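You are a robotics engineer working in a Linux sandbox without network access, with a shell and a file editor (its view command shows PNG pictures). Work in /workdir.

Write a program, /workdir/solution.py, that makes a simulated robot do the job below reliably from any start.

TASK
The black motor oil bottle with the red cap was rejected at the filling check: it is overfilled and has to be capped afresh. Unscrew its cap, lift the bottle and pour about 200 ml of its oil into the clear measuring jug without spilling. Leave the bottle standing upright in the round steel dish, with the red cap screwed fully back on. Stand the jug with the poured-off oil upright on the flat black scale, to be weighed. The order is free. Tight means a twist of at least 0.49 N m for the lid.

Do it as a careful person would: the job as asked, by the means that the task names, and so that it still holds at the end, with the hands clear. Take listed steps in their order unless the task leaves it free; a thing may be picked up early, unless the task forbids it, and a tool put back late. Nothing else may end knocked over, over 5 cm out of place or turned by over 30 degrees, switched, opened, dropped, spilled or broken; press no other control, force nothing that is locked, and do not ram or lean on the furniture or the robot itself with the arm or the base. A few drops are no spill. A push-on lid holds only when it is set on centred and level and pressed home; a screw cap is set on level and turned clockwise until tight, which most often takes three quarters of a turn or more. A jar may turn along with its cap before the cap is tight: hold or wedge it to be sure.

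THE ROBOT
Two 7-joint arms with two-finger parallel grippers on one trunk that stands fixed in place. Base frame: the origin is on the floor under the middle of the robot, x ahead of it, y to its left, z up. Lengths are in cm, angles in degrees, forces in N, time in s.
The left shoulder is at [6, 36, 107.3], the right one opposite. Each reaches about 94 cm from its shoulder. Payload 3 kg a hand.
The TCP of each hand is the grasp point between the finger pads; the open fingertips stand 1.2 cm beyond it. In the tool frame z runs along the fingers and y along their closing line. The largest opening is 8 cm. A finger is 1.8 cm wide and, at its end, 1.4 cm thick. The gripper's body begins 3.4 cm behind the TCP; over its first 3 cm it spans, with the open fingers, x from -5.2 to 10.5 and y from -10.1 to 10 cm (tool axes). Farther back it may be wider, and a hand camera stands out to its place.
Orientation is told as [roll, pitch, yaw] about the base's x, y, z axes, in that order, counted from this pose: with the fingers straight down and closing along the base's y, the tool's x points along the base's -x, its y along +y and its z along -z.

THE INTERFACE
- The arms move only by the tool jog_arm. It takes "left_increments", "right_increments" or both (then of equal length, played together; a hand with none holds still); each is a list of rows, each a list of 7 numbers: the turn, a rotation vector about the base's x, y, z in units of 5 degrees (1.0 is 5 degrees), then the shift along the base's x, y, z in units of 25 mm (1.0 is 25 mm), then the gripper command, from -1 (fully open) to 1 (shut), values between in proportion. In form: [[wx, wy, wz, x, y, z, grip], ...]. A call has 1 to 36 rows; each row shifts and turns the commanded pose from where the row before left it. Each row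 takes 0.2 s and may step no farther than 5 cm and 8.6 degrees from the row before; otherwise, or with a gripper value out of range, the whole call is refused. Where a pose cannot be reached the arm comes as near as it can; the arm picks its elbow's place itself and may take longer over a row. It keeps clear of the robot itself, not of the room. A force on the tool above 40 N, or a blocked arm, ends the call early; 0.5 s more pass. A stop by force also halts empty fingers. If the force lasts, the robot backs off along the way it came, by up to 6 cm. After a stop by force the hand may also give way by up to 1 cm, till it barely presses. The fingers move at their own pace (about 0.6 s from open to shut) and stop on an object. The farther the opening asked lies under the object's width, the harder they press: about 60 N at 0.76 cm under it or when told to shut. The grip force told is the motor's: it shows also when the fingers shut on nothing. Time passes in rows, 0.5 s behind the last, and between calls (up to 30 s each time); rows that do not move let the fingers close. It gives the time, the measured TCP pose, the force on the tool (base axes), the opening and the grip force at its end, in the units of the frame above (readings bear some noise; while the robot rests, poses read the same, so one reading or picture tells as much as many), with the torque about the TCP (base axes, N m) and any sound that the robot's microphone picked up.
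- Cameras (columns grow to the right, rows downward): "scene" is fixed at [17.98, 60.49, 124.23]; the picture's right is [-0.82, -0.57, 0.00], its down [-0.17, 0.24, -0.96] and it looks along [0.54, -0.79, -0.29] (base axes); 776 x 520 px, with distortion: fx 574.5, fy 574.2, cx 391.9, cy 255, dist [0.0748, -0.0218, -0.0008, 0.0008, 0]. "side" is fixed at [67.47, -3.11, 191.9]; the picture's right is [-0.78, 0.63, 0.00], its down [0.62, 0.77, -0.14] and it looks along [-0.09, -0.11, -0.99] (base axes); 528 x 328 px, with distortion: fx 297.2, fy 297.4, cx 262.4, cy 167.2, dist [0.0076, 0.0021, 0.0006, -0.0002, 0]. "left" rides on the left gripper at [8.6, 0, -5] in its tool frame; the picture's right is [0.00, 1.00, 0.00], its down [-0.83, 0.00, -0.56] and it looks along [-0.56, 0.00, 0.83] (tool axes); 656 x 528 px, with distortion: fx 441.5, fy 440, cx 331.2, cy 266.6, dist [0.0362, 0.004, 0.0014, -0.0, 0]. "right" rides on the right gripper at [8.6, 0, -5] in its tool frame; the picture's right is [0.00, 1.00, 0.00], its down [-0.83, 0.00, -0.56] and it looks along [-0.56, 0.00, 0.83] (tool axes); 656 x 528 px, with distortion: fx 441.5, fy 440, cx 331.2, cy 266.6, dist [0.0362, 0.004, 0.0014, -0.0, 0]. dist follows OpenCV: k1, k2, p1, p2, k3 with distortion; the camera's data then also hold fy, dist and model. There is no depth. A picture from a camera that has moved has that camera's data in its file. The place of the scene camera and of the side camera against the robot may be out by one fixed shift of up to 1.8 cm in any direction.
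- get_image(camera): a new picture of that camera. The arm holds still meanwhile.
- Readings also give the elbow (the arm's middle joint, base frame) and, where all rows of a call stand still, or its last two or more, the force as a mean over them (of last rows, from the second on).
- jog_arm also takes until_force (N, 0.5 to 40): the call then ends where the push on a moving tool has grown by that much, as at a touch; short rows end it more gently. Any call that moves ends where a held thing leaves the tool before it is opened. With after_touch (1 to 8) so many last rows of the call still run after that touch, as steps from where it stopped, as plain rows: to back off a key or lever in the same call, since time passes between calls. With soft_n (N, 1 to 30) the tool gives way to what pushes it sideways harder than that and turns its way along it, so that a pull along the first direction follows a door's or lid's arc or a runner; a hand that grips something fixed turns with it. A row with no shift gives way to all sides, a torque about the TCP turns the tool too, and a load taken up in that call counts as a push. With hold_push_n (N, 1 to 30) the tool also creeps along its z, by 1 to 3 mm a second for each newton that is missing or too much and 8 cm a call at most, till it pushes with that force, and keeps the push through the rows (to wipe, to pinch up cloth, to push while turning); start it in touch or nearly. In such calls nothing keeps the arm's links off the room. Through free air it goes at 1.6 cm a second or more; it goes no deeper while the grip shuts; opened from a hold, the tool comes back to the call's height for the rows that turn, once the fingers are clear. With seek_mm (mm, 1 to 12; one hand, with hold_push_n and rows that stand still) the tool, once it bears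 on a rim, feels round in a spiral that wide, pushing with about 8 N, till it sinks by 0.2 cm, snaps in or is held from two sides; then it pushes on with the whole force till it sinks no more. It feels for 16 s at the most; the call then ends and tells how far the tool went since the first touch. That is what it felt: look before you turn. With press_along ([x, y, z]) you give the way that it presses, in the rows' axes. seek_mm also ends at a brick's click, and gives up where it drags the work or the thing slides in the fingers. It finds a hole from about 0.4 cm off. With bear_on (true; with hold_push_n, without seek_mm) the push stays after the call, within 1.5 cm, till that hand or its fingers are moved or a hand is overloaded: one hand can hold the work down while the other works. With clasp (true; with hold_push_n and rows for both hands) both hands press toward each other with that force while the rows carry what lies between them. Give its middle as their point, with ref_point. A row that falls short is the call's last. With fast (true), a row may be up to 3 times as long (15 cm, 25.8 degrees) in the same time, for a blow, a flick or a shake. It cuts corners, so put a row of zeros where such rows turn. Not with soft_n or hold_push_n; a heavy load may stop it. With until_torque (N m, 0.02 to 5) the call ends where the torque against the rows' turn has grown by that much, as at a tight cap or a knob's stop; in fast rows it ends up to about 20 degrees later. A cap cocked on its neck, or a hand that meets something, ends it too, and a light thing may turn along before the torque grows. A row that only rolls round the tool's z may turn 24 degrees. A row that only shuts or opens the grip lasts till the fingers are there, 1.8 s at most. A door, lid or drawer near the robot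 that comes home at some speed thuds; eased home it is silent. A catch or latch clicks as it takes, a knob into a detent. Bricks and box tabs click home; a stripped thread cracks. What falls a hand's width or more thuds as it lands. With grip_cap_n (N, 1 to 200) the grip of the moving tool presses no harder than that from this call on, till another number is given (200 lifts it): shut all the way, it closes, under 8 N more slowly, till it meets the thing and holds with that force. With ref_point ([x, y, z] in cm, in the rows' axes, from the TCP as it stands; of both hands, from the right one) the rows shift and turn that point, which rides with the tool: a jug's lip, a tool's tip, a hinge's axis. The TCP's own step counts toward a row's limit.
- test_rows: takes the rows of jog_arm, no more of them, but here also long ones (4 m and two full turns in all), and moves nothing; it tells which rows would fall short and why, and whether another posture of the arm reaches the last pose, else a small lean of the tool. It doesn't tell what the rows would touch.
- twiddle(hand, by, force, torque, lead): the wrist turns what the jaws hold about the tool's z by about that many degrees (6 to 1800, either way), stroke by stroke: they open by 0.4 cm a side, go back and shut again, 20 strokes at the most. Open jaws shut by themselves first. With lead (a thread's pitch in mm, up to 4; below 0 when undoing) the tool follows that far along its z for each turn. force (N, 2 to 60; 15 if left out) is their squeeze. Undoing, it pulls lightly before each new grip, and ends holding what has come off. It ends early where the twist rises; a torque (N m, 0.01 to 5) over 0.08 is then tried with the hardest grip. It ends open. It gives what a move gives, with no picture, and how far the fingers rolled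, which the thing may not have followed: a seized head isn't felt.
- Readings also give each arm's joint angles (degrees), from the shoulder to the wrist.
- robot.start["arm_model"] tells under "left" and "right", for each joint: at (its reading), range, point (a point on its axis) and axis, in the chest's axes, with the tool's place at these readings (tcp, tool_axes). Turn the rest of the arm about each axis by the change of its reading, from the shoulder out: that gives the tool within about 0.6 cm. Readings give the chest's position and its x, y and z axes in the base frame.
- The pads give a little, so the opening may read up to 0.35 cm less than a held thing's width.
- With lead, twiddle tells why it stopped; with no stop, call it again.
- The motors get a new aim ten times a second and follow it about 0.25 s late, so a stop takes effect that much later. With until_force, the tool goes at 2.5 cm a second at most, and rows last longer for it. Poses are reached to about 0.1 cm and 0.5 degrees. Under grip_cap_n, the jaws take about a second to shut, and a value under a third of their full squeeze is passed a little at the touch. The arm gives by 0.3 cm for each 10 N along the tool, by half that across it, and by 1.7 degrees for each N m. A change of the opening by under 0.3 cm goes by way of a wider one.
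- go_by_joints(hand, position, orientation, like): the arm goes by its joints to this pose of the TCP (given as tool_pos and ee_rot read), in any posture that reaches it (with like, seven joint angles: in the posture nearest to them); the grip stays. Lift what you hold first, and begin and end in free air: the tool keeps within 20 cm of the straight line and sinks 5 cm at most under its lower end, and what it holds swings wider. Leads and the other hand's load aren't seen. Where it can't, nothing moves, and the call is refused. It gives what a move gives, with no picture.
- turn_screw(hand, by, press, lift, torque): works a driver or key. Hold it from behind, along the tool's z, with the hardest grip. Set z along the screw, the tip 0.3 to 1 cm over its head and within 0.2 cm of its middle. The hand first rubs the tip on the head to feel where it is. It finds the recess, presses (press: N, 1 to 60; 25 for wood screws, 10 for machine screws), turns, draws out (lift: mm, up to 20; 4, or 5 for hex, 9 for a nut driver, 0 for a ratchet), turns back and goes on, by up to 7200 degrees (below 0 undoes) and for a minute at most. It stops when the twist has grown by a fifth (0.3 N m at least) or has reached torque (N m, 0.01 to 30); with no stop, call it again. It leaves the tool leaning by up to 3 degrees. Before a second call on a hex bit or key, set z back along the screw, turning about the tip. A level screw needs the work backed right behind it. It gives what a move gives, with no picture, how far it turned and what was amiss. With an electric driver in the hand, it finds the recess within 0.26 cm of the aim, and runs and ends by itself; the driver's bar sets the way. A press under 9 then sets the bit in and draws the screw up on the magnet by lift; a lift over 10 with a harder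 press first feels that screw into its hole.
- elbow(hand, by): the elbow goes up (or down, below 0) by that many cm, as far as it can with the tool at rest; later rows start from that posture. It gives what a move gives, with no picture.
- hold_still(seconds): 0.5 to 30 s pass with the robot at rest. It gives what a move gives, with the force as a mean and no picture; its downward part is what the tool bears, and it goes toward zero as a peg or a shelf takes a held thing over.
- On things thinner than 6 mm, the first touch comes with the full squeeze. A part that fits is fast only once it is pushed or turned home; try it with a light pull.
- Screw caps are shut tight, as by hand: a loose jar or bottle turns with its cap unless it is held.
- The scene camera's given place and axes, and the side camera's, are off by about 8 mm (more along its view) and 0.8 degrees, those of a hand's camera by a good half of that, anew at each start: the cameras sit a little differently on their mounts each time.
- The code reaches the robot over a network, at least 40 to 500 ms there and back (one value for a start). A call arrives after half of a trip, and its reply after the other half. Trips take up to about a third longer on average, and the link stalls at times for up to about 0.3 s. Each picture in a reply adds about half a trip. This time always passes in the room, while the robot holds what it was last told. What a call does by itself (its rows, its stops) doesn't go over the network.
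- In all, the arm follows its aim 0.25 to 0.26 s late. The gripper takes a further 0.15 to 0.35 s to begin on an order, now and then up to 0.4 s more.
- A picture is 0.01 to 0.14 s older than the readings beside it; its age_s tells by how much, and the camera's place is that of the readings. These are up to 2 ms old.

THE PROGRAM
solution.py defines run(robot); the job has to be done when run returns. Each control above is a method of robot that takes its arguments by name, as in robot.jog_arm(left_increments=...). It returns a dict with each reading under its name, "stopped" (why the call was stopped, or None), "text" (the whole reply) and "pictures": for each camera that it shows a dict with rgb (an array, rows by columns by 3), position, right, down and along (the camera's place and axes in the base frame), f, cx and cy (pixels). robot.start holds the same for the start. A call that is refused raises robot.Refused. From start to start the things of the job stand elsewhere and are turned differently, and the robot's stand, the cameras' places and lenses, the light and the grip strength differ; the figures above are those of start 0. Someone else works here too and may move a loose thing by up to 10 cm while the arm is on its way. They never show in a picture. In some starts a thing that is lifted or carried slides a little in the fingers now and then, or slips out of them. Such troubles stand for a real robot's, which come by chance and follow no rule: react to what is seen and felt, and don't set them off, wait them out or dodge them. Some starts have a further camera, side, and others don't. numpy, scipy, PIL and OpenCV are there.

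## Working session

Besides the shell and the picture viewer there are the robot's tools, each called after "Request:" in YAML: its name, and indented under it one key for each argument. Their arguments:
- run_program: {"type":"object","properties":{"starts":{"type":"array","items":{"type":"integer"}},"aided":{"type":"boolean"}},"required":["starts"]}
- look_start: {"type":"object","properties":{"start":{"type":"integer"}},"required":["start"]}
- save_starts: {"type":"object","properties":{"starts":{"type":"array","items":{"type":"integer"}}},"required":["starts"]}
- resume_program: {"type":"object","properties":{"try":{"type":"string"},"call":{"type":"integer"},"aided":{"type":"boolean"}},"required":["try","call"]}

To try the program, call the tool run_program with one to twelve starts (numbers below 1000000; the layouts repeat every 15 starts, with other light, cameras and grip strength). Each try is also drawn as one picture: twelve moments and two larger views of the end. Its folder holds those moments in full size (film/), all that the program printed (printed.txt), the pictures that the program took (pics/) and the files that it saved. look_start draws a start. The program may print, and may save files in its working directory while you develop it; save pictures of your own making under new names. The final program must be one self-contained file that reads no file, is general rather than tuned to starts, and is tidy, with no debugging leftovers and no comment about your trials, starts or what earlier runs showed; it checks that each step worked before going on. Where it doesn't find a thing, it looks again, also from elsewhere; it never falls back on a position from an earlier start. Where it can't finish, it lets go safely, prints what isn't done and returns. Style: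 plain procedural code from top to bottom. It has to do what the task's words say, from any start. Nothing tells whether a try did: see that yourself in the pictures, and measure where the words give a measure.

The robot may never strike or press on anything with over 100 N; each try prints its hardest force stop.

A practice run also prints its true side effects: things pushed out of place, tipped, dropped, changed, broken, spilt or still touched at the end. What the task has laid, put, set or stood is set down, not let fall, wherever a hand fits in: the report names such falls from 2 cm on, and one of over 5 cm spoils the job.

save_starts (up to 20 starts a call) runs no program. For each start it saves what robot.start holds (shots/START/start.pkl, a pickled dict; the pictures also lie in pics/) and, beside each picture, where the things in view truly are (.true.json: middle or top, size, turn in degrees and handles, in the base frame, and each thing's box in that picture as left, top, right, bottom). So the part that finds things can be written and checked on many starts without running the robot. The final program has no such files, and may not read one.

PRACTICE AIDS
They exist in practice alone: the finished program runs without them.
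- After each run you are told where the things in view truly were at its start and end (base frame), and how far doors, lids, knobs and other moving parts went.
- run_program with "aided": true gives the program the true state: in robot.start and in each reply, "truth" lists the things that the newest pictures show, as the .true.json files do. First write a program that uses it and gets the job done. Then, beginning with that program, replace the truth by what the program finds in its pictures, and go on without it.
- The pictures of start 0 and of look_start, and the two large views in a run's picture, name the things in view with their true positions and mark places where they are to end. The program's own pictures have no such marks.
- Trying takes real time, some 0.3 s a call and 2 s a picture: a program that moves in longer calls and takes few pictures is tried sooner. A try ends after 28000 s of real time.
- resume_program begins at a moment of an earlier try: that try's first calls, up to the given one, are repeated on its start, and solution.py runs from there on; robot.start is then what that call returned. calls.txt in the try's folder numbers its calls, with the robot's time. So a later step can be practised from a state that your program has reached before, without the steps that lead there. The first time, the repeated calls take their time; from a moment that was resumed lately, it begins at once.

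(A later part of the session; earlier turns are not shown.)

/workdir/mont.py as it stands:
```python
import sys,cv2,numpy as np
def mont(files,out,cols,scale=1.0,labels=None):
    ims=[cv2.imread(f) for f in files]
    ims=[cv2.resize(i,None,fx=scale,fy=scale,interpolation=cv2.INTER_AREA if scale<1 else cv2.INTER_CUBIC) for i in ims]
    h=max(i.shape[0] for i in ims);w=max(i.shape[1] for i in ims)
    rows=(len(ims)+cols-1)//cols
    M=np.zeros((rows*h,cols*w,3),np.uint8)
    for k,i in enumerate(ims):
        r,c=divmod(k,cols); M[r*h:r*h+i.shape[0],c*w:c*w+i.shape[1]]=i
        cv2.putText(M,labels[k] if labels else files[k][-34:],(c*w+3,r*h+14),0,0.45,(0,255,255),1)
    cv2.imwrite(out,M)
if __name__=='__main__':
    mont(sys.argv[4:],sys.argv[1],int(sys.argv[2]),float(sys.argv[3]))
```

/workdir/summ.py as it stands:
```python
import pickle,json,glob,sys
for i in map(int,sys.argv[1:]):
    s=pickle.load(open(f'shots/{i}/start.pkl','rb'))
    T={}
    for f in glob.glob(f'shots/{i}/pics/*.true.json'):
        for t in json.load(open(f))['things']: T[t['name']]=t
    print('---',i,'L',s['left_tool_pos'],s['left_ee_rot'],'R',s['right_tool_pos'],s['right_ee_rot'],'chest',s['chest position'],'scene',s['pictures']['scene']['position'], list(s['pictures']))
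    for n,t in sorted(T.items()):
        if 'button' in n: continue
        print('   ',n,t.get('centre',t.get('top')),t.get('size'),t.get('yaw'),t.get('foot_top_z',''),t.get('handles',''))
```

View /workdir/v/a.png

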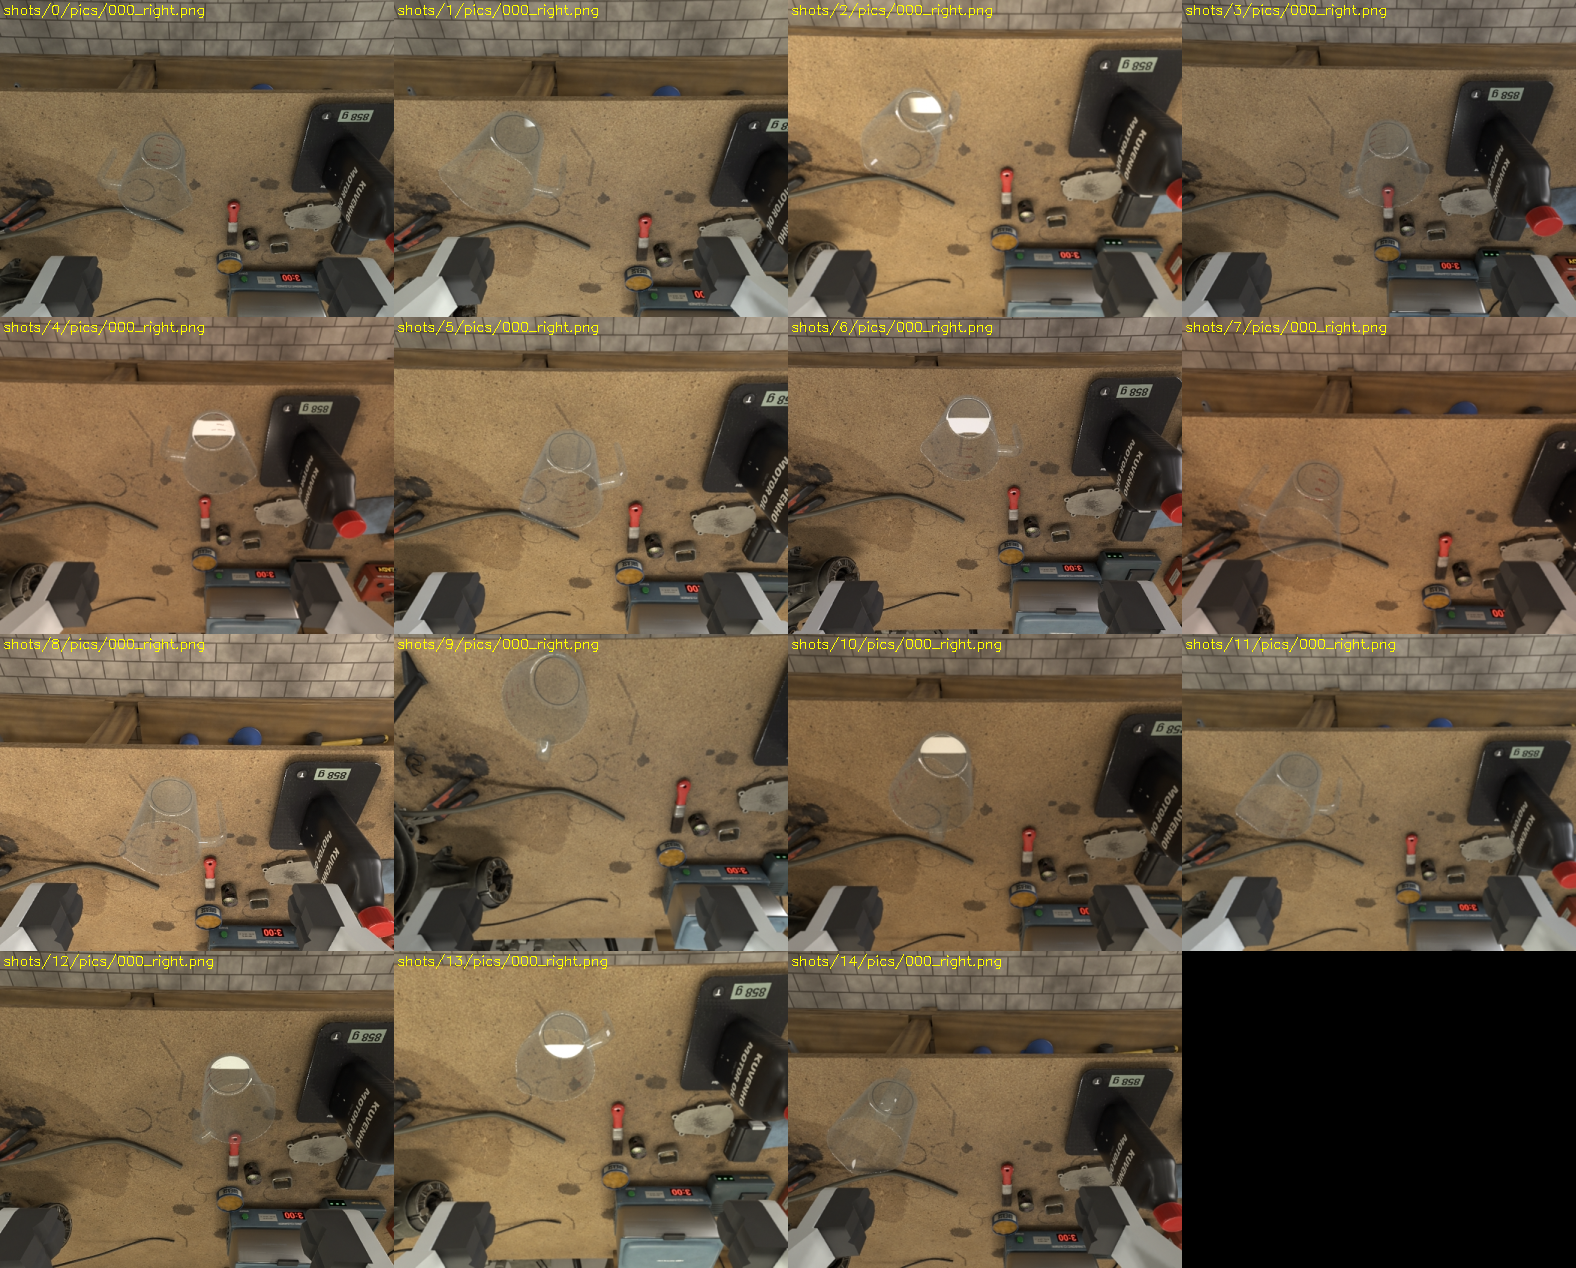

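View /workdir/v/b.png

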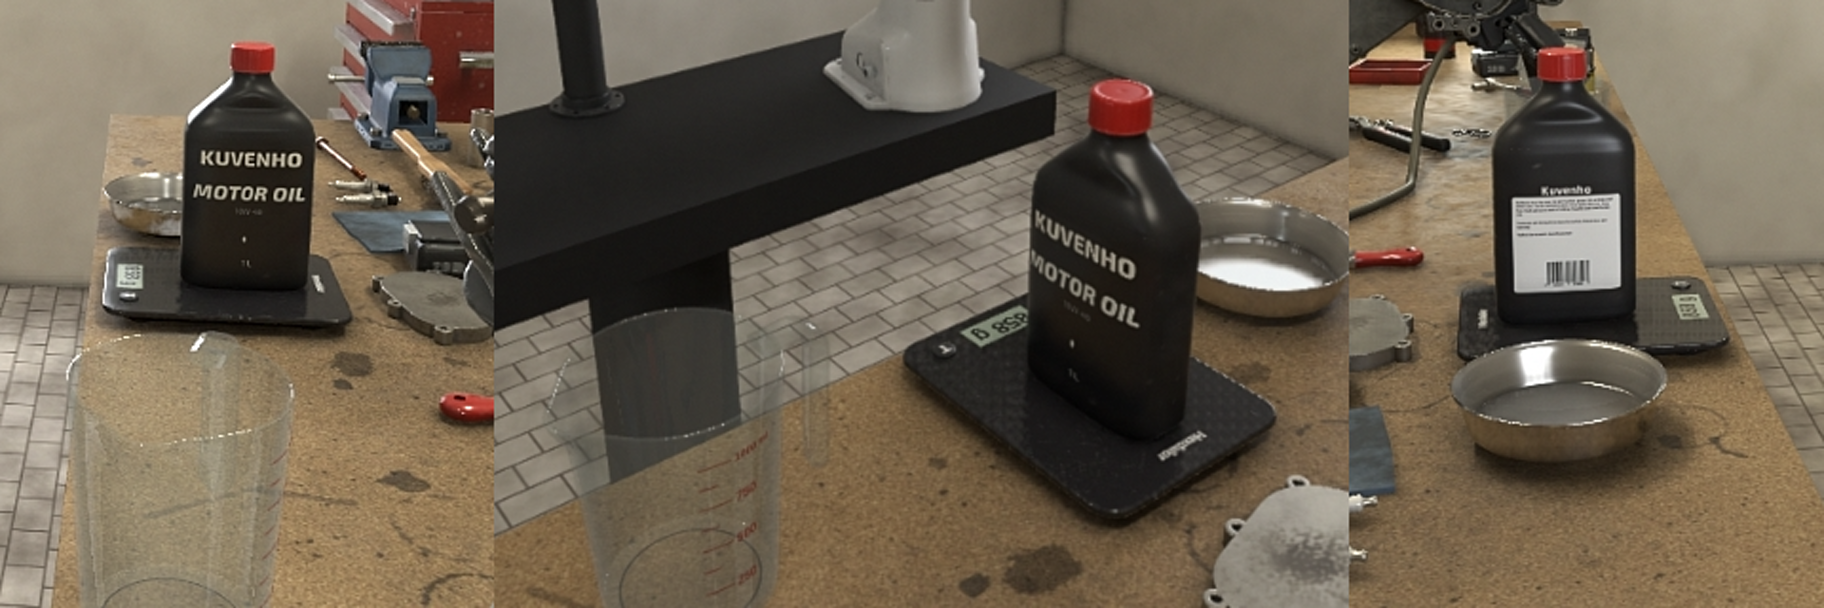

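```bash
cd /workdir; cat > kin.py <<'E'
import pickle,numpy as np
from scipy.spatial.transform import Rotation as Rot
from scipy.optimize import least_squares
S=pickle.load(open('/workdir/shots/0/start.pkl','rb'))
CH=np.array([0,0,107.3])
def fk(h,q,allp=False):
    m=S['arm_model'][h]; R=np.eye(3); t=np.zeros(3); pts=[]
    for a,p,q0,qi in zip(m['axis'],m['point'],m['at'],q):
        a=np.array(a);p=np.array(p); pts.append(R@p+t+CH)
        r=Rot.from_rotvec(a/np.linalg.norm(a)*np.radians(qi-q0)).as_matrix()
        t=R@(p-r@p)+t; R=R@r
    out=(R@np.array(m['tcp'])+t+CH, R@np.array(m['tool_axes']).T)
    return out+(pts,) if allp else out
def ik(h,p,R,q0,w=0.002):
    rg=np.array(S['arm_model'][h]['range']); q0=np.clip(q0,rg[:,0]+4,rg[:,1]-4)
    def f(q):
        pp,RR=fk(h,q)
        return np.r_[pp-p,30*Rot.from_matrix(RR@R.T).as_rotvec(),w*(q-q0)]
    s=least_squares(f,q0,bounds=(rg[:,0]+3,rg[:,1]-3))
    return s.x,np.linalg.norm(s.fun[:6])
def side(yaw=0,roll=0,up=True,pitch=0):
    R=np.array([[0,0,1],[0,-1,0],[1,0,0.]]).T if up else np.array([[0,0,-1],[0,1,0],[1,0,0.]]).T
    return Rot.from_euler('z',yaw,degrees=True).as_matrix()@Rot.from_euler('y',pitch,degrees=True).as_matrix()@Rot.from_euler('x',roll,degrees=True).as_matrix()@R
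if __name__=='__main__':
    np.set_printoptions(precision=0,suppress=True,linewidth=150)
    rng=np.random.default_rng(0)
    for h in ('right','left'):
      rg=np.array(S['arm_model'][h]['range'])
      for p in ([69,5,92],[74,5,92],[69,10,92],[74,15,92],[55,0,92]):
        sols=[]
        for k in range(25):
            q,e=ik(h,np.array(p),side(),rng.uniform(rg[:,0],rg[:,1])*np.array([.5,.5,.5,1,1,1,1]),w=1e-4)
            if e<0.05:
                mg=np.minimum(q-rg[:,0],rg[:,1]-q).min()
                sols.append((mg,q))
        sols.sort(key=lambda s:-s[0])
        print(h,p,len(sols))
        for mg,q in sols[:4]: print('   ',round(mg),q,'elbow',fk(h,q,True)[2][3],'wrist',fk(h,q,True)[2][5])
E
python3 kin.py
```

```text
right [69, 5, 92] 18
    46 [  74.   49.  -39.  100. -118.   46.  -14.] elbow [ 19. -10. 123.] wrist [ 48.   3. 101.]
    44 [  80.   55.  -48.   99. -114.   40.  -11.] elbow [ 17.  -8. 121.] wrist [ 48.   3. 101.]
    43 [  82.   56.  -50.   99. -113.   39.  -10.] elbow [ 16.  -8. 120.] wrist [ 48.   3. 101.]
    39 [  60.   43.  -21.  101. -125.   55.  -20.] elbow [ 22. -14. 125.] wrist [ 48.   2. 100.]
right [74, 5, 92] 10
    39 [  57.   49.  -24.   91. -125.   49.  -21.] elbow [ 25. -14. 122.] wrist [ 53.   2. 100.]
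    38 [  55.   49.  -21.   91. -126.   50.  -22.] elbow [ 25. -14. 122.] wrist [ 53.   2. 100.]
    38 [  53.   48.  -19.   91. -126.   51.  -22.] elbow [ 25. -15. 123.] wrist [ 53.   2. 100.]
    35 [  49.   47.  -14.   92. -129.   53.  -24.] elbow [ 26. -16. 123.] wrist [ 53.   1. 100.]
right [69, 10, 92] 12
    47 [  65.   49.  -26.   93. -117.   51.  -24.] elbow [ 21. -11. 122.] wrist [ 48.   6. 100.]
    46 [  64.   49.  -24.   93. -118.   52.  -24.] elbow [ 22. -12. 123.] wrist [ 48.   6. 100.]
    45 [  74.   54.  -38.   92. -111.   45.  -21.] elbow [ 19.  -9. 121.] wrist [ 48.   7. 100.]
    41 [  54.   46.  -11.   94. -123.   58.  -27.] elbow [ 24. -14. 123.] wrist [ 48.   6. 100.]
right [74, 15, 92] 15
    41 [  45.   57.   -2.   73. -123.   56.  -39.] elbow [ 28. -14. 117.] wrist [53. 10. 99.]
    39 [  59.   60.  -24.   72. -110.   47.  -34.] elbow [ 25. -11. 116.] wrist [53. 10. 99.]
    39 [  60.   60.  -24.   72. -109.   46.  -34.] elbow [ 25. -11. 116.] wrist [53. 10. 99.]
    35 [  66.   64.  -35.   71. -102.   41.  -33.] elbow [ 23.  -9. 115.] wrist [53. 10. 99.]
right [55, 0, 92] 12
    39 [  64.   26.  -14.  131. -125.   71.  -15.] elbow [ 17. -18. 132.] wrist [ 34.  -2. 100.]
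    37 [  56.   25.   -6.  131. -127.   73.  -17.] elbow [ 19. -19. 132.] wrist [ 34.  -3. 100.]
    35 [  44.   25.    6.  132. -129.   77.  -19.] elbow [ 21. -21. 132.] wrist [ 34.  -3. 100.]
    34 [  42.   25.    8.  132. -130.   78.  -20.] elbow [ 21. -21. 132.] wrist [ 34.  -3. 100.]
left [69, 5, 92] 14
    26 [  49.   35.  -16.  115. -138.   60.  -13.] elbow [ 24.  19. 129.] wrist [ 48.   7. 101.]
    24 [  42.   34.   -8.  116. -140.   63.  -15.] elbow [ 25.  21. 129.] wrist [ 48.   7. 100.]
    21 [  31.   33.    3.  116. -143.   66.  -19.] elbow [ 27.  23. 129.] wrist [ 48.   8. 100.]
    19 [  24.   34.   10.  117. -145.   68.  -22.] elbow [ 28.  25. 129.] wrist [ 48.   8. 100.]
left [74, 5, 92] 10
    31 [  65.   48.  -40.  103. -133.   45.   -3.] elbow [ 22.  13. 124.] wrist [ 53.   6. 101.]
    24 [  44.   40.  -15.  105. -140.   56.  -14.] elbow [ 26.  19. 127.] wrist [ 53.   7. 101.]
    19 [ -93.  -80.  107.   97. -122.   19.   22.] elbow [ 16.   5. 111.] wrist [ 53.   2. 100.]
    17 [  22.   39.   10.  107. -147.   63.  -24.] elbow [ 30.  25. 127.] wrist [ 53.   9. 100.]
left [69, 10, 92] 7
    26 [  73.   42.  -45.  118. -138.   50.    4.] elbow [ 19.  13. 127.] wrist [ 48.   9. 101.]
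    26 [  70.   41.  -42.  119. -138.   52.    2.] elbow [ 20.  14. 127.] wrist [ 48.  10. 101.]
    22 [ -85.  -77.  107.  112. -132.   25.   33.] elbow [ 11.   4. 112.] wrist [48.  5. 99.]
    18 [  38.   31.   -9.  121. -146.   63.  -12.] elbow [ 25.  23. 130.] wrist [ 48.  12. 101.]
left [74, 15, 92] 5
    18 [  61.   43.  -41.  113. -146.   50.    6.] elbow [ 23.  16. 126.] wrist [ 53.  14. 101.]
    13 [  38.   35.  -16.  115. -151.   58.   -6.] elbow [ 27.  23. 129.] wrist [ 53.  16. 101.]
    9 [  21.   33.    1.  116. -155.   62.  -13.] elbow [ 29.  27. 129.] wrist [ 53.  17. 101.]
    9 [  19.   33.    3.  116. -155.   62.  -14.] elbow [ 29.  28. 129.] wrist [ 53.  17. 101.]
left [55, 0, 92] 17
    41 [  73.   28.  -24.  130. -123.   67.  -13.] elbow [ 15.  16. 132.] wrist [ 34.   2. 101.]
    40 [  71.   27.  -22.  131. -124.   68.  -14.] elbow [ 16.  17. 132.] wrist [ 34.   2. 101.]
    40 [  68.   27.  -19.  131. -124.   69.  -14.] elbow [ 16.  17. 132.] wrist [ 34.   2. 101.]
    36 [  49.   25.    0.  132. -128.   75.  -18.] elbow [ 20.  20. 132.] wrist [ 34.   3. 100.]
```

```bash
cd /workdir
cat > lib0.py <<'E'
import numpy as np, pickle
from scipy.spatial.transform import Rotation as Rot
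DOWN=np.diag([-1.,1,-1])
CAM=np.array([8.6,0,-5.]); LOOK=np.array([-0.5625,0,0.8268])
ST={}
GR={'left':-1,'right':-1}
def eul(s,a): return Rot.from_euler(s,a,degrees=True).as_matrix()
def pose(h): return np.array(ST[h+'_tool_pos']), eul('xyz',ST[h+'_ee_rot'])@DOWN
def upd(r): ST.update(r); return r
def rows(h,p,R=None,step=3.5,turn=7,grip=None):
    p0,R0=pose(h); R=R0 if R is None else R
    w=Rot.from_matrix(R@R0.T).as_rotvec(degrees=True); d=np.array(p)-p0
    n=int(max(1,np.ceil(np.linalg.norm(d)/step),np.ceil(np.linalg.norm(w)/turn)))
    if grip is not None: GR[h]=grip
    return [[*(w/n/5),*(d/n/2.5),GR[h]]]*n
def move(robot,h,p,R=None,step=3.5,turn=7,grip=None,**k):
    rr=[[float(x) for x in r] for r in rows(h,p,R,step,turn,grip)]
    while rr:
        r=upd(robot.jog_arm(**{h+'_increments':rr[:36]},**k)); rr=rr[36:]
        if r['stopped']: print('STOP',h,r['stopped']); break
    return r
def fingers(robot,h,g,**k):
    GR[h]=g
    return upd(robot.jog_arm(**{h+'_increments':[[0,0,0,0,0,0,g]]},**k))
def viewpose(T,d,yaw,pitch,roll=0):
    R=eul('xyz',[roll,pitch,yaw])@DOWN
    return np.array(T)-d*R@LOOK-R@CAM,R
def tr(name,r=None):
    for t in (r or ST)['truth']:
        if t['name']==name: return t
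def show(tag,h):
    print(tag,'t',ST['time_s'],h,ST[h+'_tool_pos'],ST[h+'_ee_rot'],'F',ST[h+'_contact_force'],'M',ST[h+'_moment'],'op',ST[h+'_opening'],ST[h+'_grasp_force'],'q',ST[h+'_joint angles'],ST.get('stopped'))
def side(yaw=0,roll=0):
    return eul('xz',[roll,yaw])@np.array([[0,0,1],[0,-1,0],[1,0,0.]]).T
E
cat > e1.py <<'E'
def run(robot):
    upd(robot.start)
    print(type(robot.start['truth']), str(robot.start['truth'])[:600])
    T=robot.start['truth']
    T={t['name']:t for t in (T if isinstance(T,list) else T['things'])}
    for s,n in ((0.5,8),(2,8),(10,5)):
        for i in range(n):
            r=upd(robot.hold_still(seconds=s)); print(s,r['time_s'],r['right_contact_force'],r['right_moment'],r['left_contact_force'])
    print(r['text'])
    jug=np.array(T['measuring jug']['centre']); dish=np.array(T['parts dish']['top']); cap=np.array(T['lid']['centre'])
    V=[]
    def snap(h,tag):
        r=upd(robot.get_image(camera=h)); V.append((tag,h,r['pictures'][h],pose(h),r.get('truth')))
        show(tag,h); return r
    r=snap('right','start'); print(r['text']); snap('left','start')
    for k,(d,yaw,pitch) in enumerate([(42,0,34),(40,50,5),(40,-50,5),(33,0,-10),(28,0,25)]):
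        r=move(robot,'right',*viewpose([jug[0],jug[1],86],d,yaw,pitch))
        if k==0: print(r['text'],r.keys(),r.get('pictures',{}).keys())
        snap('right','jug%d'%k)
    move(robot,'right',[50,-35,122],DOWN)
    for k,(d,yaw,pitch) in enumerate([(42,0,34),(42,50,5),(42,-50,5),(30,0,0)]):
        move(robot,'left',*viewpose([dish[0],dish[1]+3,82],d,yaw,pitch)); snap('left','dish%d'%k)
    move(robot,'left',[65,15,122],DOWN)
    for k,(d,yaw,pitch) in enumerate([(22,0,0),(22,-60,0),(22,60,0),(25,0,34)]):
        move(robot,'left',*viewpose(cap,d,yaw,pitch)); snap('left','cap%d'%k)
    move(robot,'left',[60,30,122],DOWN)
    p=[cap[0]-24,cap[1],100]
    print(robot.test_rows(right_increments=[[float(x) for x in r] for r in rows('right',p,side())])['text'])
    r=upd(robot.go_by_joints(hand='right',position=[cap[0]-24,cap[1]-5,108],orientation=list(Rot.from_matrix(side()@DOWN).as_euler('xyz',degrees=True)),like=[64,26,-14,131,-125,71,-15]))
    print(r['text'])
    snap('right','side0')
    move(robot,'right',[cap[0]-20,cap[1],93],side()); snap('right','side1')
    move(robot,'right',[cap[0]-10,cap[1],93],side()); snap('right','side2')
    pickle.dump(V,open('views.pkl','wb'))
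E
cat lib0.py e1.py > solution.py
```

```text
(no output)
```

Request:
run_program:
  starts: [0]
  aided: true

```text
start 0: the program ran to its end; ended at 129 s after 59 calls; force stops 0; side effects: none; picture: runs/002_start0/film.png
truly, at the start (base frame, cm): motor oil bottle middle [72.0, 0.0, 92.9], turned 0.0 degrees; measuring jug middle [70.4, -39.4, 87.2], turned -102.0 degrees; parts dish top [73.5, 19.6, 81.4], turned 114.0 degrees; parts scale pan top [71.8, 0.0, 81.8], turned -90.0 degrees; lid middle [72.0, 0.0, 103.3], turned 0.0 degrees; steel parts dish middle [73.5, 19.6, 82.1], turned 114.0 degrees; parts scale middle [70.0, 0.0, 80.9], turned -90.0 degrees; parts scale tare button middle [61.4, -5.5, 81.9], slid to -0.0 (shut 0.0, open 0.2)
truly, at the end (base frame, cm): motor oil bottle middle [72.0, 0.0, 92.9], turned 0.0 degrees; measuring jug middle [70.4, -39.4, 87.2], turned -102.0 degrees; parts dish top [73.5, 19.6, 81.4], turned 114.0 degrees; parts scale pan top [71.8, 0.0, 81.8], turned -90.0 degrees; parts scale middle [70.0, 0.0, 80.9], turned -90.0 degrees; lid middle [72.0, 0.0, 103.3], turned 0.0 degrees; steel parts dish middle [73.5, 19.6, 82.1], turned 114.0 degrees; gearbox cover middle [89.7, -1.1, 80.7], turned -86.0 degrees; battery pack latch middle [89.5, 10.0, 83.1], turned to -0.0 degrees (shut 0.0, open 14.0); battery pack middle [95.0, 10.0, 82.2], turned -90.0 degrees; blue rag middle [91.6, 20.8, 80.3], its own corners [[84.4, 26.4, 80.3], [86.4, 13.6, 80.3], [99.0, 15.2, 80.5], [97.1, 28.0, 80.4]], 100% lying open; grease brush middle [93.0, -21.0, 80.8], turned 2.0 degrees; piston middle [97.0, -16.0, 82.3], turned -70.0 degrees; carburettor float bowl middle [100.0, -8.0, 81.3],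 turned -78.0 degrees; new spark plug middle [89.0, 29.7, 81.0], turned -82.0 degrees
truly, parts that move: parts scale tare button slides from 0 (shut) to 2 (open) mm: -0 at the start, -0 to -0 on the way, -0 at the end; crankshaft turns from 0 (shut) to 360 (open) degrees: 0 at the start, 0 to 0 on the way, 0 at the end; engine spark plug turns from 0 (shut) to 360 (open) degrees: 0 at the start, 0 to 0 on the way, 0 at the end; battery pack latch turns from 0 (shut) to 14 (open) degrees: -0 at the start, -0 to -0 on the way, -0 at the end
4, 77.1, 69.2] None
dish2 t 106.1 left [65.54, 32.36, 112.71] [0.1, 5.3, -50.3] F [0.0, 0.0, 0.1] M [0.0, 0.01, -0.01] op 8.0 0.1 q [2.9, 8.9, 2.0, 98.0, -4.3, 76.7, -44.3] None
dish3 t 108.5 left [65.21, 22.43, 102.08] [-0.1, 0.2, 0.2] F [-0.4, 0.8, 0.4] M [0.0, 0.0, 0.02] op 8.0 0.0 q [10.5, 12.9, 2.5, 109.3, -0.5, 58.0, 13.4] None
cap0 t 112.2 left [68.58, 0.11, 116.65] [0.1, -0.1, 0.0] F [-1.0, 0.9, 0.9] M [0.02, -0.02, 0.0] op 8.0 0.1 q [25.1, 36.1, 8.4, 52.5, -5.1, 91.7, 31.8] None
cap1 t 114.7 left [69.94, 3.41, 116.41] [0.0, 0.1, -60.0] F [-0.7, -0.3, 0.7] M [0.01, -0.01, -0.01] op 8.0 0.0 q [17.7, 35.2, 15.9, 55.2, -9.1, 90.7, -29.3] None
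cap2 t 118.2 left [70.07, -1.63, 116.31] [-0.2, 0.1, 30.1] F [-0.7, -0.8, 0.1] M [0.01, 0.01, 0.0] op 8.0 0.0 q [29.1, 49.0, 3.9, 30.4, -2.8, 100.6, 61.2] None
cap3 t 119.1 left [70.08, -1.6, 116.34] [-0.2, 0.1, 30.0] F [-0.3, -0.4, -0.3] M [-0.02, 0.01, 0.02] op 8.0 0.1 q [29.0, 49.0, 3.9, 30.4, -2.8, 100.6, 61.0] None
right hand would fall short: row 20, 21, 22, 23, 24, 25, 26 (row 20: joint 5 at its end (1 is at the shoulder); short by 1.7 cm and 7.0 degrees; another posture of the arm reaches the last pose)
<frozen runpy>:88: UserWarning: Gimbal lock detected. Setting third angle to zero since it is not possible to uniquely determine all angles.
time_s: 125.7
left_tool_pos: [59.9, 29.95, 121.95]
left_ee_rot: [0.1, 0.1, -0.2]
left_contact_force: [0.2, 0.1, -0.3]
left_moment: [0.0, 0.0, 0.02]
left_opening: 8.0
left_grasp_force: 0.0
left_joint angles: [8.8, -3.4, -2.3, 100.7, -0.2, 82.9, 6.4]
left_elbow: [12.47, 35.4, 139.57]
right_tool_pos: [47.97, -4.96, 108.03]
right_ee_rot: [-23.9, 89.9, 156.1]
right_contact_force: [0.7, -0.1, -0.2]
right_moment: [0.02, 0.01, 0.02]
right_opening: 7.97
right_grasp_force: 0.1
right_joint angles: [53.1, -9.3, -2.1, 149.8, -122.0, 66.5, -32.8]
right_elbow: [7.68, -33.97, 139.91]
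chest position: [-0.01, 0.01, 107.3]
chest axes: [[1.0, 0.0, 0.0], [0.0, 1.0, 0.0], [0.0, 0.0, 1.0]]
side0 t 125.7 right [47.97, -4.96, 108.03] [-23.9, 89.9, 156.1] F [0.7, -0.1, -0.2] M [0.02, 0.01, 0.02] op 7.97 0.1 q [53.1, -9.3, -2.1, 149.8, -122.0, 66.5, -32.8] None
side1 t 127.4 right [52.16, 0.07, 93.01] [-96.8, 89.8, 83.0] F [-0.4, 0.4, -0.2] M [-0.01, -0.02, 0.01] op 7.97 0.0 q [52.8, 21.9, -0.2, 135.3, -124.9, 76.4, -18.3] None
side2 t 128.8 right [62.05, 0.11, 93.07] [128.6, 89.6, -51.3] F [0.4, -1.4, 0.5] M [0.01, 0.02, -0.02] op 7.97 0.0 q [47.0, 29.2, -4.1, 121.9, -132.4, 68.3, -19.8] None
```

```bash
cd /workdir; ls runs/002_start0 runs/002_start0/pics | head -60; head -75 runs/002_start0/printed.txt | cut -c1-400; cat runs/002_start0/calls.txt | sed -n 20,32p | cut -c1-200
```

```text
runs/002_start0:
calls.txt
film
film.png
pics
printed.txt
solution.py
views.pkl

runs/002_start0/pics:
000_left.json
000_left.png
000_right.json
000_right.png
000_scene.json
000_scene.png
000_side.json
000_side.png
032_right.json
032_right.png
033_left.json
033_left.png
035_right.json
035_right.png
037_right.json
037_right.png
040_right.json
040_right.png
043_right.json
043_right.png
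045_right.json
045_right.png
049_left.json
049_left.png
051_left.json
051_left.png
054_left.json
054_left.png
056_left.json
056_left.png
060_left.json
060_left.png
062_left.json
062_left.png
065_left.json
065_left.png
067_left.json
067_left.png
072_right.json
072_right.png
074_right.json
074_right.png
076_right.json
076_right.png
<class 'list'> [{'name': 'motor oil bottle', 'centre': [72.0, 0.0, 92.9], 'size': [11.7, 5.8, 22.3], 'yaw': 0.0, 'tilt': 0, 'foot_top_z': [81.8, 104.1]}, {'name': 'measuring jug', 'centre': [70.4, -39.4, 87.2], 'size': [17.3, 12.0, 14.5], 'yaw': -102.0, 'tilt': 0, 'foot_top_z': [80.0, 94.5], 'handles': [[68.7, -47.3, 88.0]]}, {'name': 'parts dish', 'top': [73.5, 19.6, 81.4], 'size': [9.4, 9.4], 'y
0.5 1.1 [0.1, -0.1, -1.1] [0.0, -0.02, -0.01] [-0.1, 0.8, 0.0]
0.5 2.2 [-0.5, 0.4, 0.6] [0.0, 0.0, -0.01] [0.4, -0.1, 0.5]
0.5 3.2 [-0.1, 0.4, 0.2] [0.0, -0.01, 0.0] [0.8, 0.4, 0.0]
0.5 4.3 [0.2, 0.5, 0.1] [-0.01, 0.02, 0.03] [0.7, -0.1, -0.6]
0.5 5.4 [-0.7, 0.6, 0.0] [0.01, -0.02, 0.02] [0.1, 0.6, 0.4]
0.5 6.5 [0.3, -0.2, 0.0] [0.0, 0.0, -0.03] [-0.9, -0.2, -0.3]
0.5 7.5 [-0.1, -0.9, -0.5] [-0.01, -0.02, 0.03] [-0.1, -0.2, -0.2]
0.5 8.6 [-0.3, -0.6, 0.5] [0.0, -0.01, 0.0] [-0.3, -0.3, -0.9]
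2 11.2 [0.3, -0.5, -0.6] [-0.01, -0.01, -0.02] [0.1, 0.8, 0.3]
2 13.8 [0.4, 0.1, 0.5] [0.05, 0.01, 0.01] [-0.7, 0.3, -0.1]
2 16.3 [0.0, -0.3, -0.4] [-0.01, -0.01, 0.01] [-0.6, 0.8, -0.1]
2 18.9 [-0.4, -0.6, 0.0] [0.02, -0.01, -0.01] [0.4, -1.3, -0.3]
2 21.5 [-0.4, -0.8, 0.9] [0.01, -0.02, -0.02] [0.2, 0.1, -0.4]
2 24.1 [0.6, -0.1, -0.8] [0.01, -0.01, 0.01] [0.1, 0.5, -0.4]
2 26.6 [-0.2, -0.3, -0.3] [0.0, 0.0, 0.01] [-0.4, 0.9, 0.2]
2 29.2 [0.5, 0.1, 0.0] [0.01, 0.0, -0.03] [-0.7, 0.3, 0.1]
10 39.8 [-0.5, 0.0, -0.4] [-0.03, -0.02, 0.02] [0.1, 1.2, -0.7]
10 50.4 [0.2, 0.2, -0.5] [-0.02, 0.01, 0.03] [-0.3, 0.7, -0.4]
10 60.9 [-0.4, -0.5, -0.1] [-0.03, 0.02, -0.04] [-0.1, 0.0, -0.9]
10 71.5 [-0.2, 0.4, -0.3] [0.02, 0.01, -0.01] [1.2, 0.8, -0.4]
10 82.1 [0.6, 0.6, 0.5] [0.03, 0.02, 0.01] [-0.1, 0.5, -0.4]
time_s: 82.1
left_tool_pos: [55.54, 20.68, 117.64]
left_ee_rot: [0.0, 0.0, 0.0]
left_contact_force: [-0.1, 0.5, -0.4]
left_mean force: [-0.09, 0.0, -0.01]
left_moment: [0.01, 0.01, -0.04]
left_opening: 8.0
left_grasp_force: 0.2
left_joint angles: [10.0, -8.0, 6.7, 112.1, 1.0, 75.9, 16.4]
left_elbow: [9.55, 34.59, 139.66]
right_tool_pos: [48.53, -29.58, 124.62]
right_ee_rot: [0.0, 0.0, 0.0]
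right_contact_force: [0.6, 0.6, 0.5]
right_mean force: [-0.07, 0.03, 0.1]
right_moment: [0.03, 0.02, 0.01]
right_opening: 7.97
right_grasp_force: 0.0
right_joint angles: [2.6, -22.9, 4.7, 116.6, 1.8, 86.3, 6.9]
right_elbow: [0.92, -35.41, 139.93]
chest position: [-0.01, 0.01, 107.3]
chest axes: [[1.0, 0.0, 0.0], [0.0, 1.0, 0.0], [0.0, 0.0, 1.0]]
start t 82.1 right [48.53, -29.58, 124.62] [0.0, 0.0, 0.0] F [0.6, 0.6, 0.5] M [0.03, 0.02, 0.01] op 7.97 0.0 q [2.6, -22.9, 4.7, 116.6, 1.8, 86.3, 6.9] None
taken
start t 82.1 left [55.54, 20.68, 117.64] [0.0, 0.0, 0.0] F [-0.1, 0.5, -0.4] M [0.01, 0.01, -0.04] op 8.0 0.2 q [10.0, -8.0, 6.7, 112.1, 1.0, 75.9, 16.4] None
time_s: 84.6
left_tool_pos: [55.52, 20.69, 117.65]
left_ee_rot: [0.0, 0.0, 0.0]
left_contact_force: [-0.4, 0.4, 0.5]
left_moment: [0.0, -0.03, 0.04]
left_opening: 8.0
left_grasp_force: 0.1
left_joint angles: [10.0, -8.0, 6.7, 112.1, 1.0, 75.9, 16.4]
left_elbow: [9.55, 34.59, 139.66]
right_tool_pos: [67.72, -36.6, 120.56]
right_ee_rot: [-0.1, 24.7, -0.1]
right_contact_force: [-0.4, -0.5, 0.3]
right_moment: [-0.02, -0.03, 0.0]
right_opening: 7.97
right_grasp_force: 0.1
right_joint angles: [-1.0, 45.0, 1.7, 27.8, -1.5, 132.0, -0.2]
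right_elbow: [34.36, -36.32, 123.91]
right hand out of reach, approached as far as the arm can: row 7 (row 7: the arm is stretched; short by 1.3 cm and 2.0 degrees)
right joints allow a turn about the tool's z of: [120.0, -210.0]
chest position: [-0.02, 0.01, 107.3]
chest axes: [[1.0, 0.0001, 0.0002], [-0.0001, 1.0, 0.0], [-0.0002, 0.0, 1.0]] dict_keys(['stopped', 'text', 'time_s', 'left_tool_pos', 'left_ee_rot', 'left_contact_force', 'left_moment', 'left_opening', 'left_grasp_force', 'left_joint angles', 'left_elbow', 'right_tool_pos', 'right_ee_rot', 'right_contact_force', 'right_moment', 'right_opening', 'right_grasp_force', 'right_joint angles', 'right_el
jug0 t 84.6 right [67.72, -36.6, 120.56] [-0.1, 24.7, -0.1] F [-0.4, -0.5, 0.3] M [-0.02, -0.03, 0.0] op 7.97 0.1 q [-1.0, 45.0, 1.7, 27.8, -1.5, 132.0, -0.2] None
jug1 t 87.1 right [62.95, -48.37, 115.02] [0.1, 5.2, 50.1] F [1.2, -0.4, -0.4] M [-0.01, 0.05, 0.0] op 7.97 0.0 q [-13.2, 5.4, 2.5, 99.5, -4.8, 77.7, -59.7] None
jug2 t 90.8 right [62.94, -30.63, 115.06] [-0.4, 4.7, -50.3] F [-0.6, -1.3, -0.1] M [0.01, 0.01, -0.04] op 7.97 0.1 q [-2.0, 3.7, 6.4, 101.6, 3.3, 77.8, 53.9] None
jug3 t 93.3 right [56.69, -39.4, 106.36] [0.3, -9.9, 0.4] F [0.4, 1.6, 0.2] M [-0.03, 0.0, -0.01] op 7.97 0.0 q [-4.0, -10.8, -0.1, 134.8, 1.5, 46.1, -5.4] None
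jug4 t 95.4 right [71.78, -39.43, 105.19] [-0.1, 25.4, -0.1] F [0.1, 0.8, 0.8] M [0.02, 0.04, -0.01] op 7.97 0.1 q [-2.8, 43.0, 0.3, 55.0, -1.4, 107.4, -2.5] None
dish0 t 99.8 left [69.97, 22.05, 115.91] [0.0, 22.0, -0.1] F [0.2, -0.1, 0.8] M [0.02, -0.08, 0.0] op 8.0 0.0 q [9.0, 48.8, 4.9, 28.8, 1.3, 124.0, 13.5] None
dish1 t 102.3 left [65.65, 12.94, 113.02] [-0.1, 4.9, 50.3] F [0.3, 0.0, -1.2] M [-0.03, 0.02, 0.02] op 8.0 0.1 q [18.5, 15.6, 1.4, 88.8, 4.4, 77.1, 69.2] None
dish2 t 106.1 left [65.54, 32.36, 112.71] [0.1, 5.3, -50.3] F [0.0, 0.0, 0.1] M [0.0, 0.01, -0.01] op 8.0 0.1 q [2.9, 8.9, 2.0, 98.0, -4.3, 76.7, -44.3] None
20 71.5 s hold_still
21 82.1 s hold_still
22 82.2 s get_image
23 82.3 s get_image
24 84.6 s jog_arm
25 84.7 s get_image
26 87.1 s jog_arm
27 87.2 s get_image
28 90.8 s jog_arm
29 90.8 s get_image
30 93.3 s jog_arm
31 93.4 s get_image
32 95.4 s jog_arm
```

```bash
cd /workdir; P=runs/002_start0/pics; python3 mont.py v/a.png 3 0.9 $P/035_right.png $P/037_right.png $P/040_right.png $P/043_right.png $P/045_right.png $P/049_left.png; python3 mont.py v/b.png 3 0.8 $P/051_left.png $P/056_left.png $P/060_left.png $P/062_left.png $P/065_left.png $P/072_right.png $P/074_right.png $P/076_right.png
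```

```text
(no output)
```

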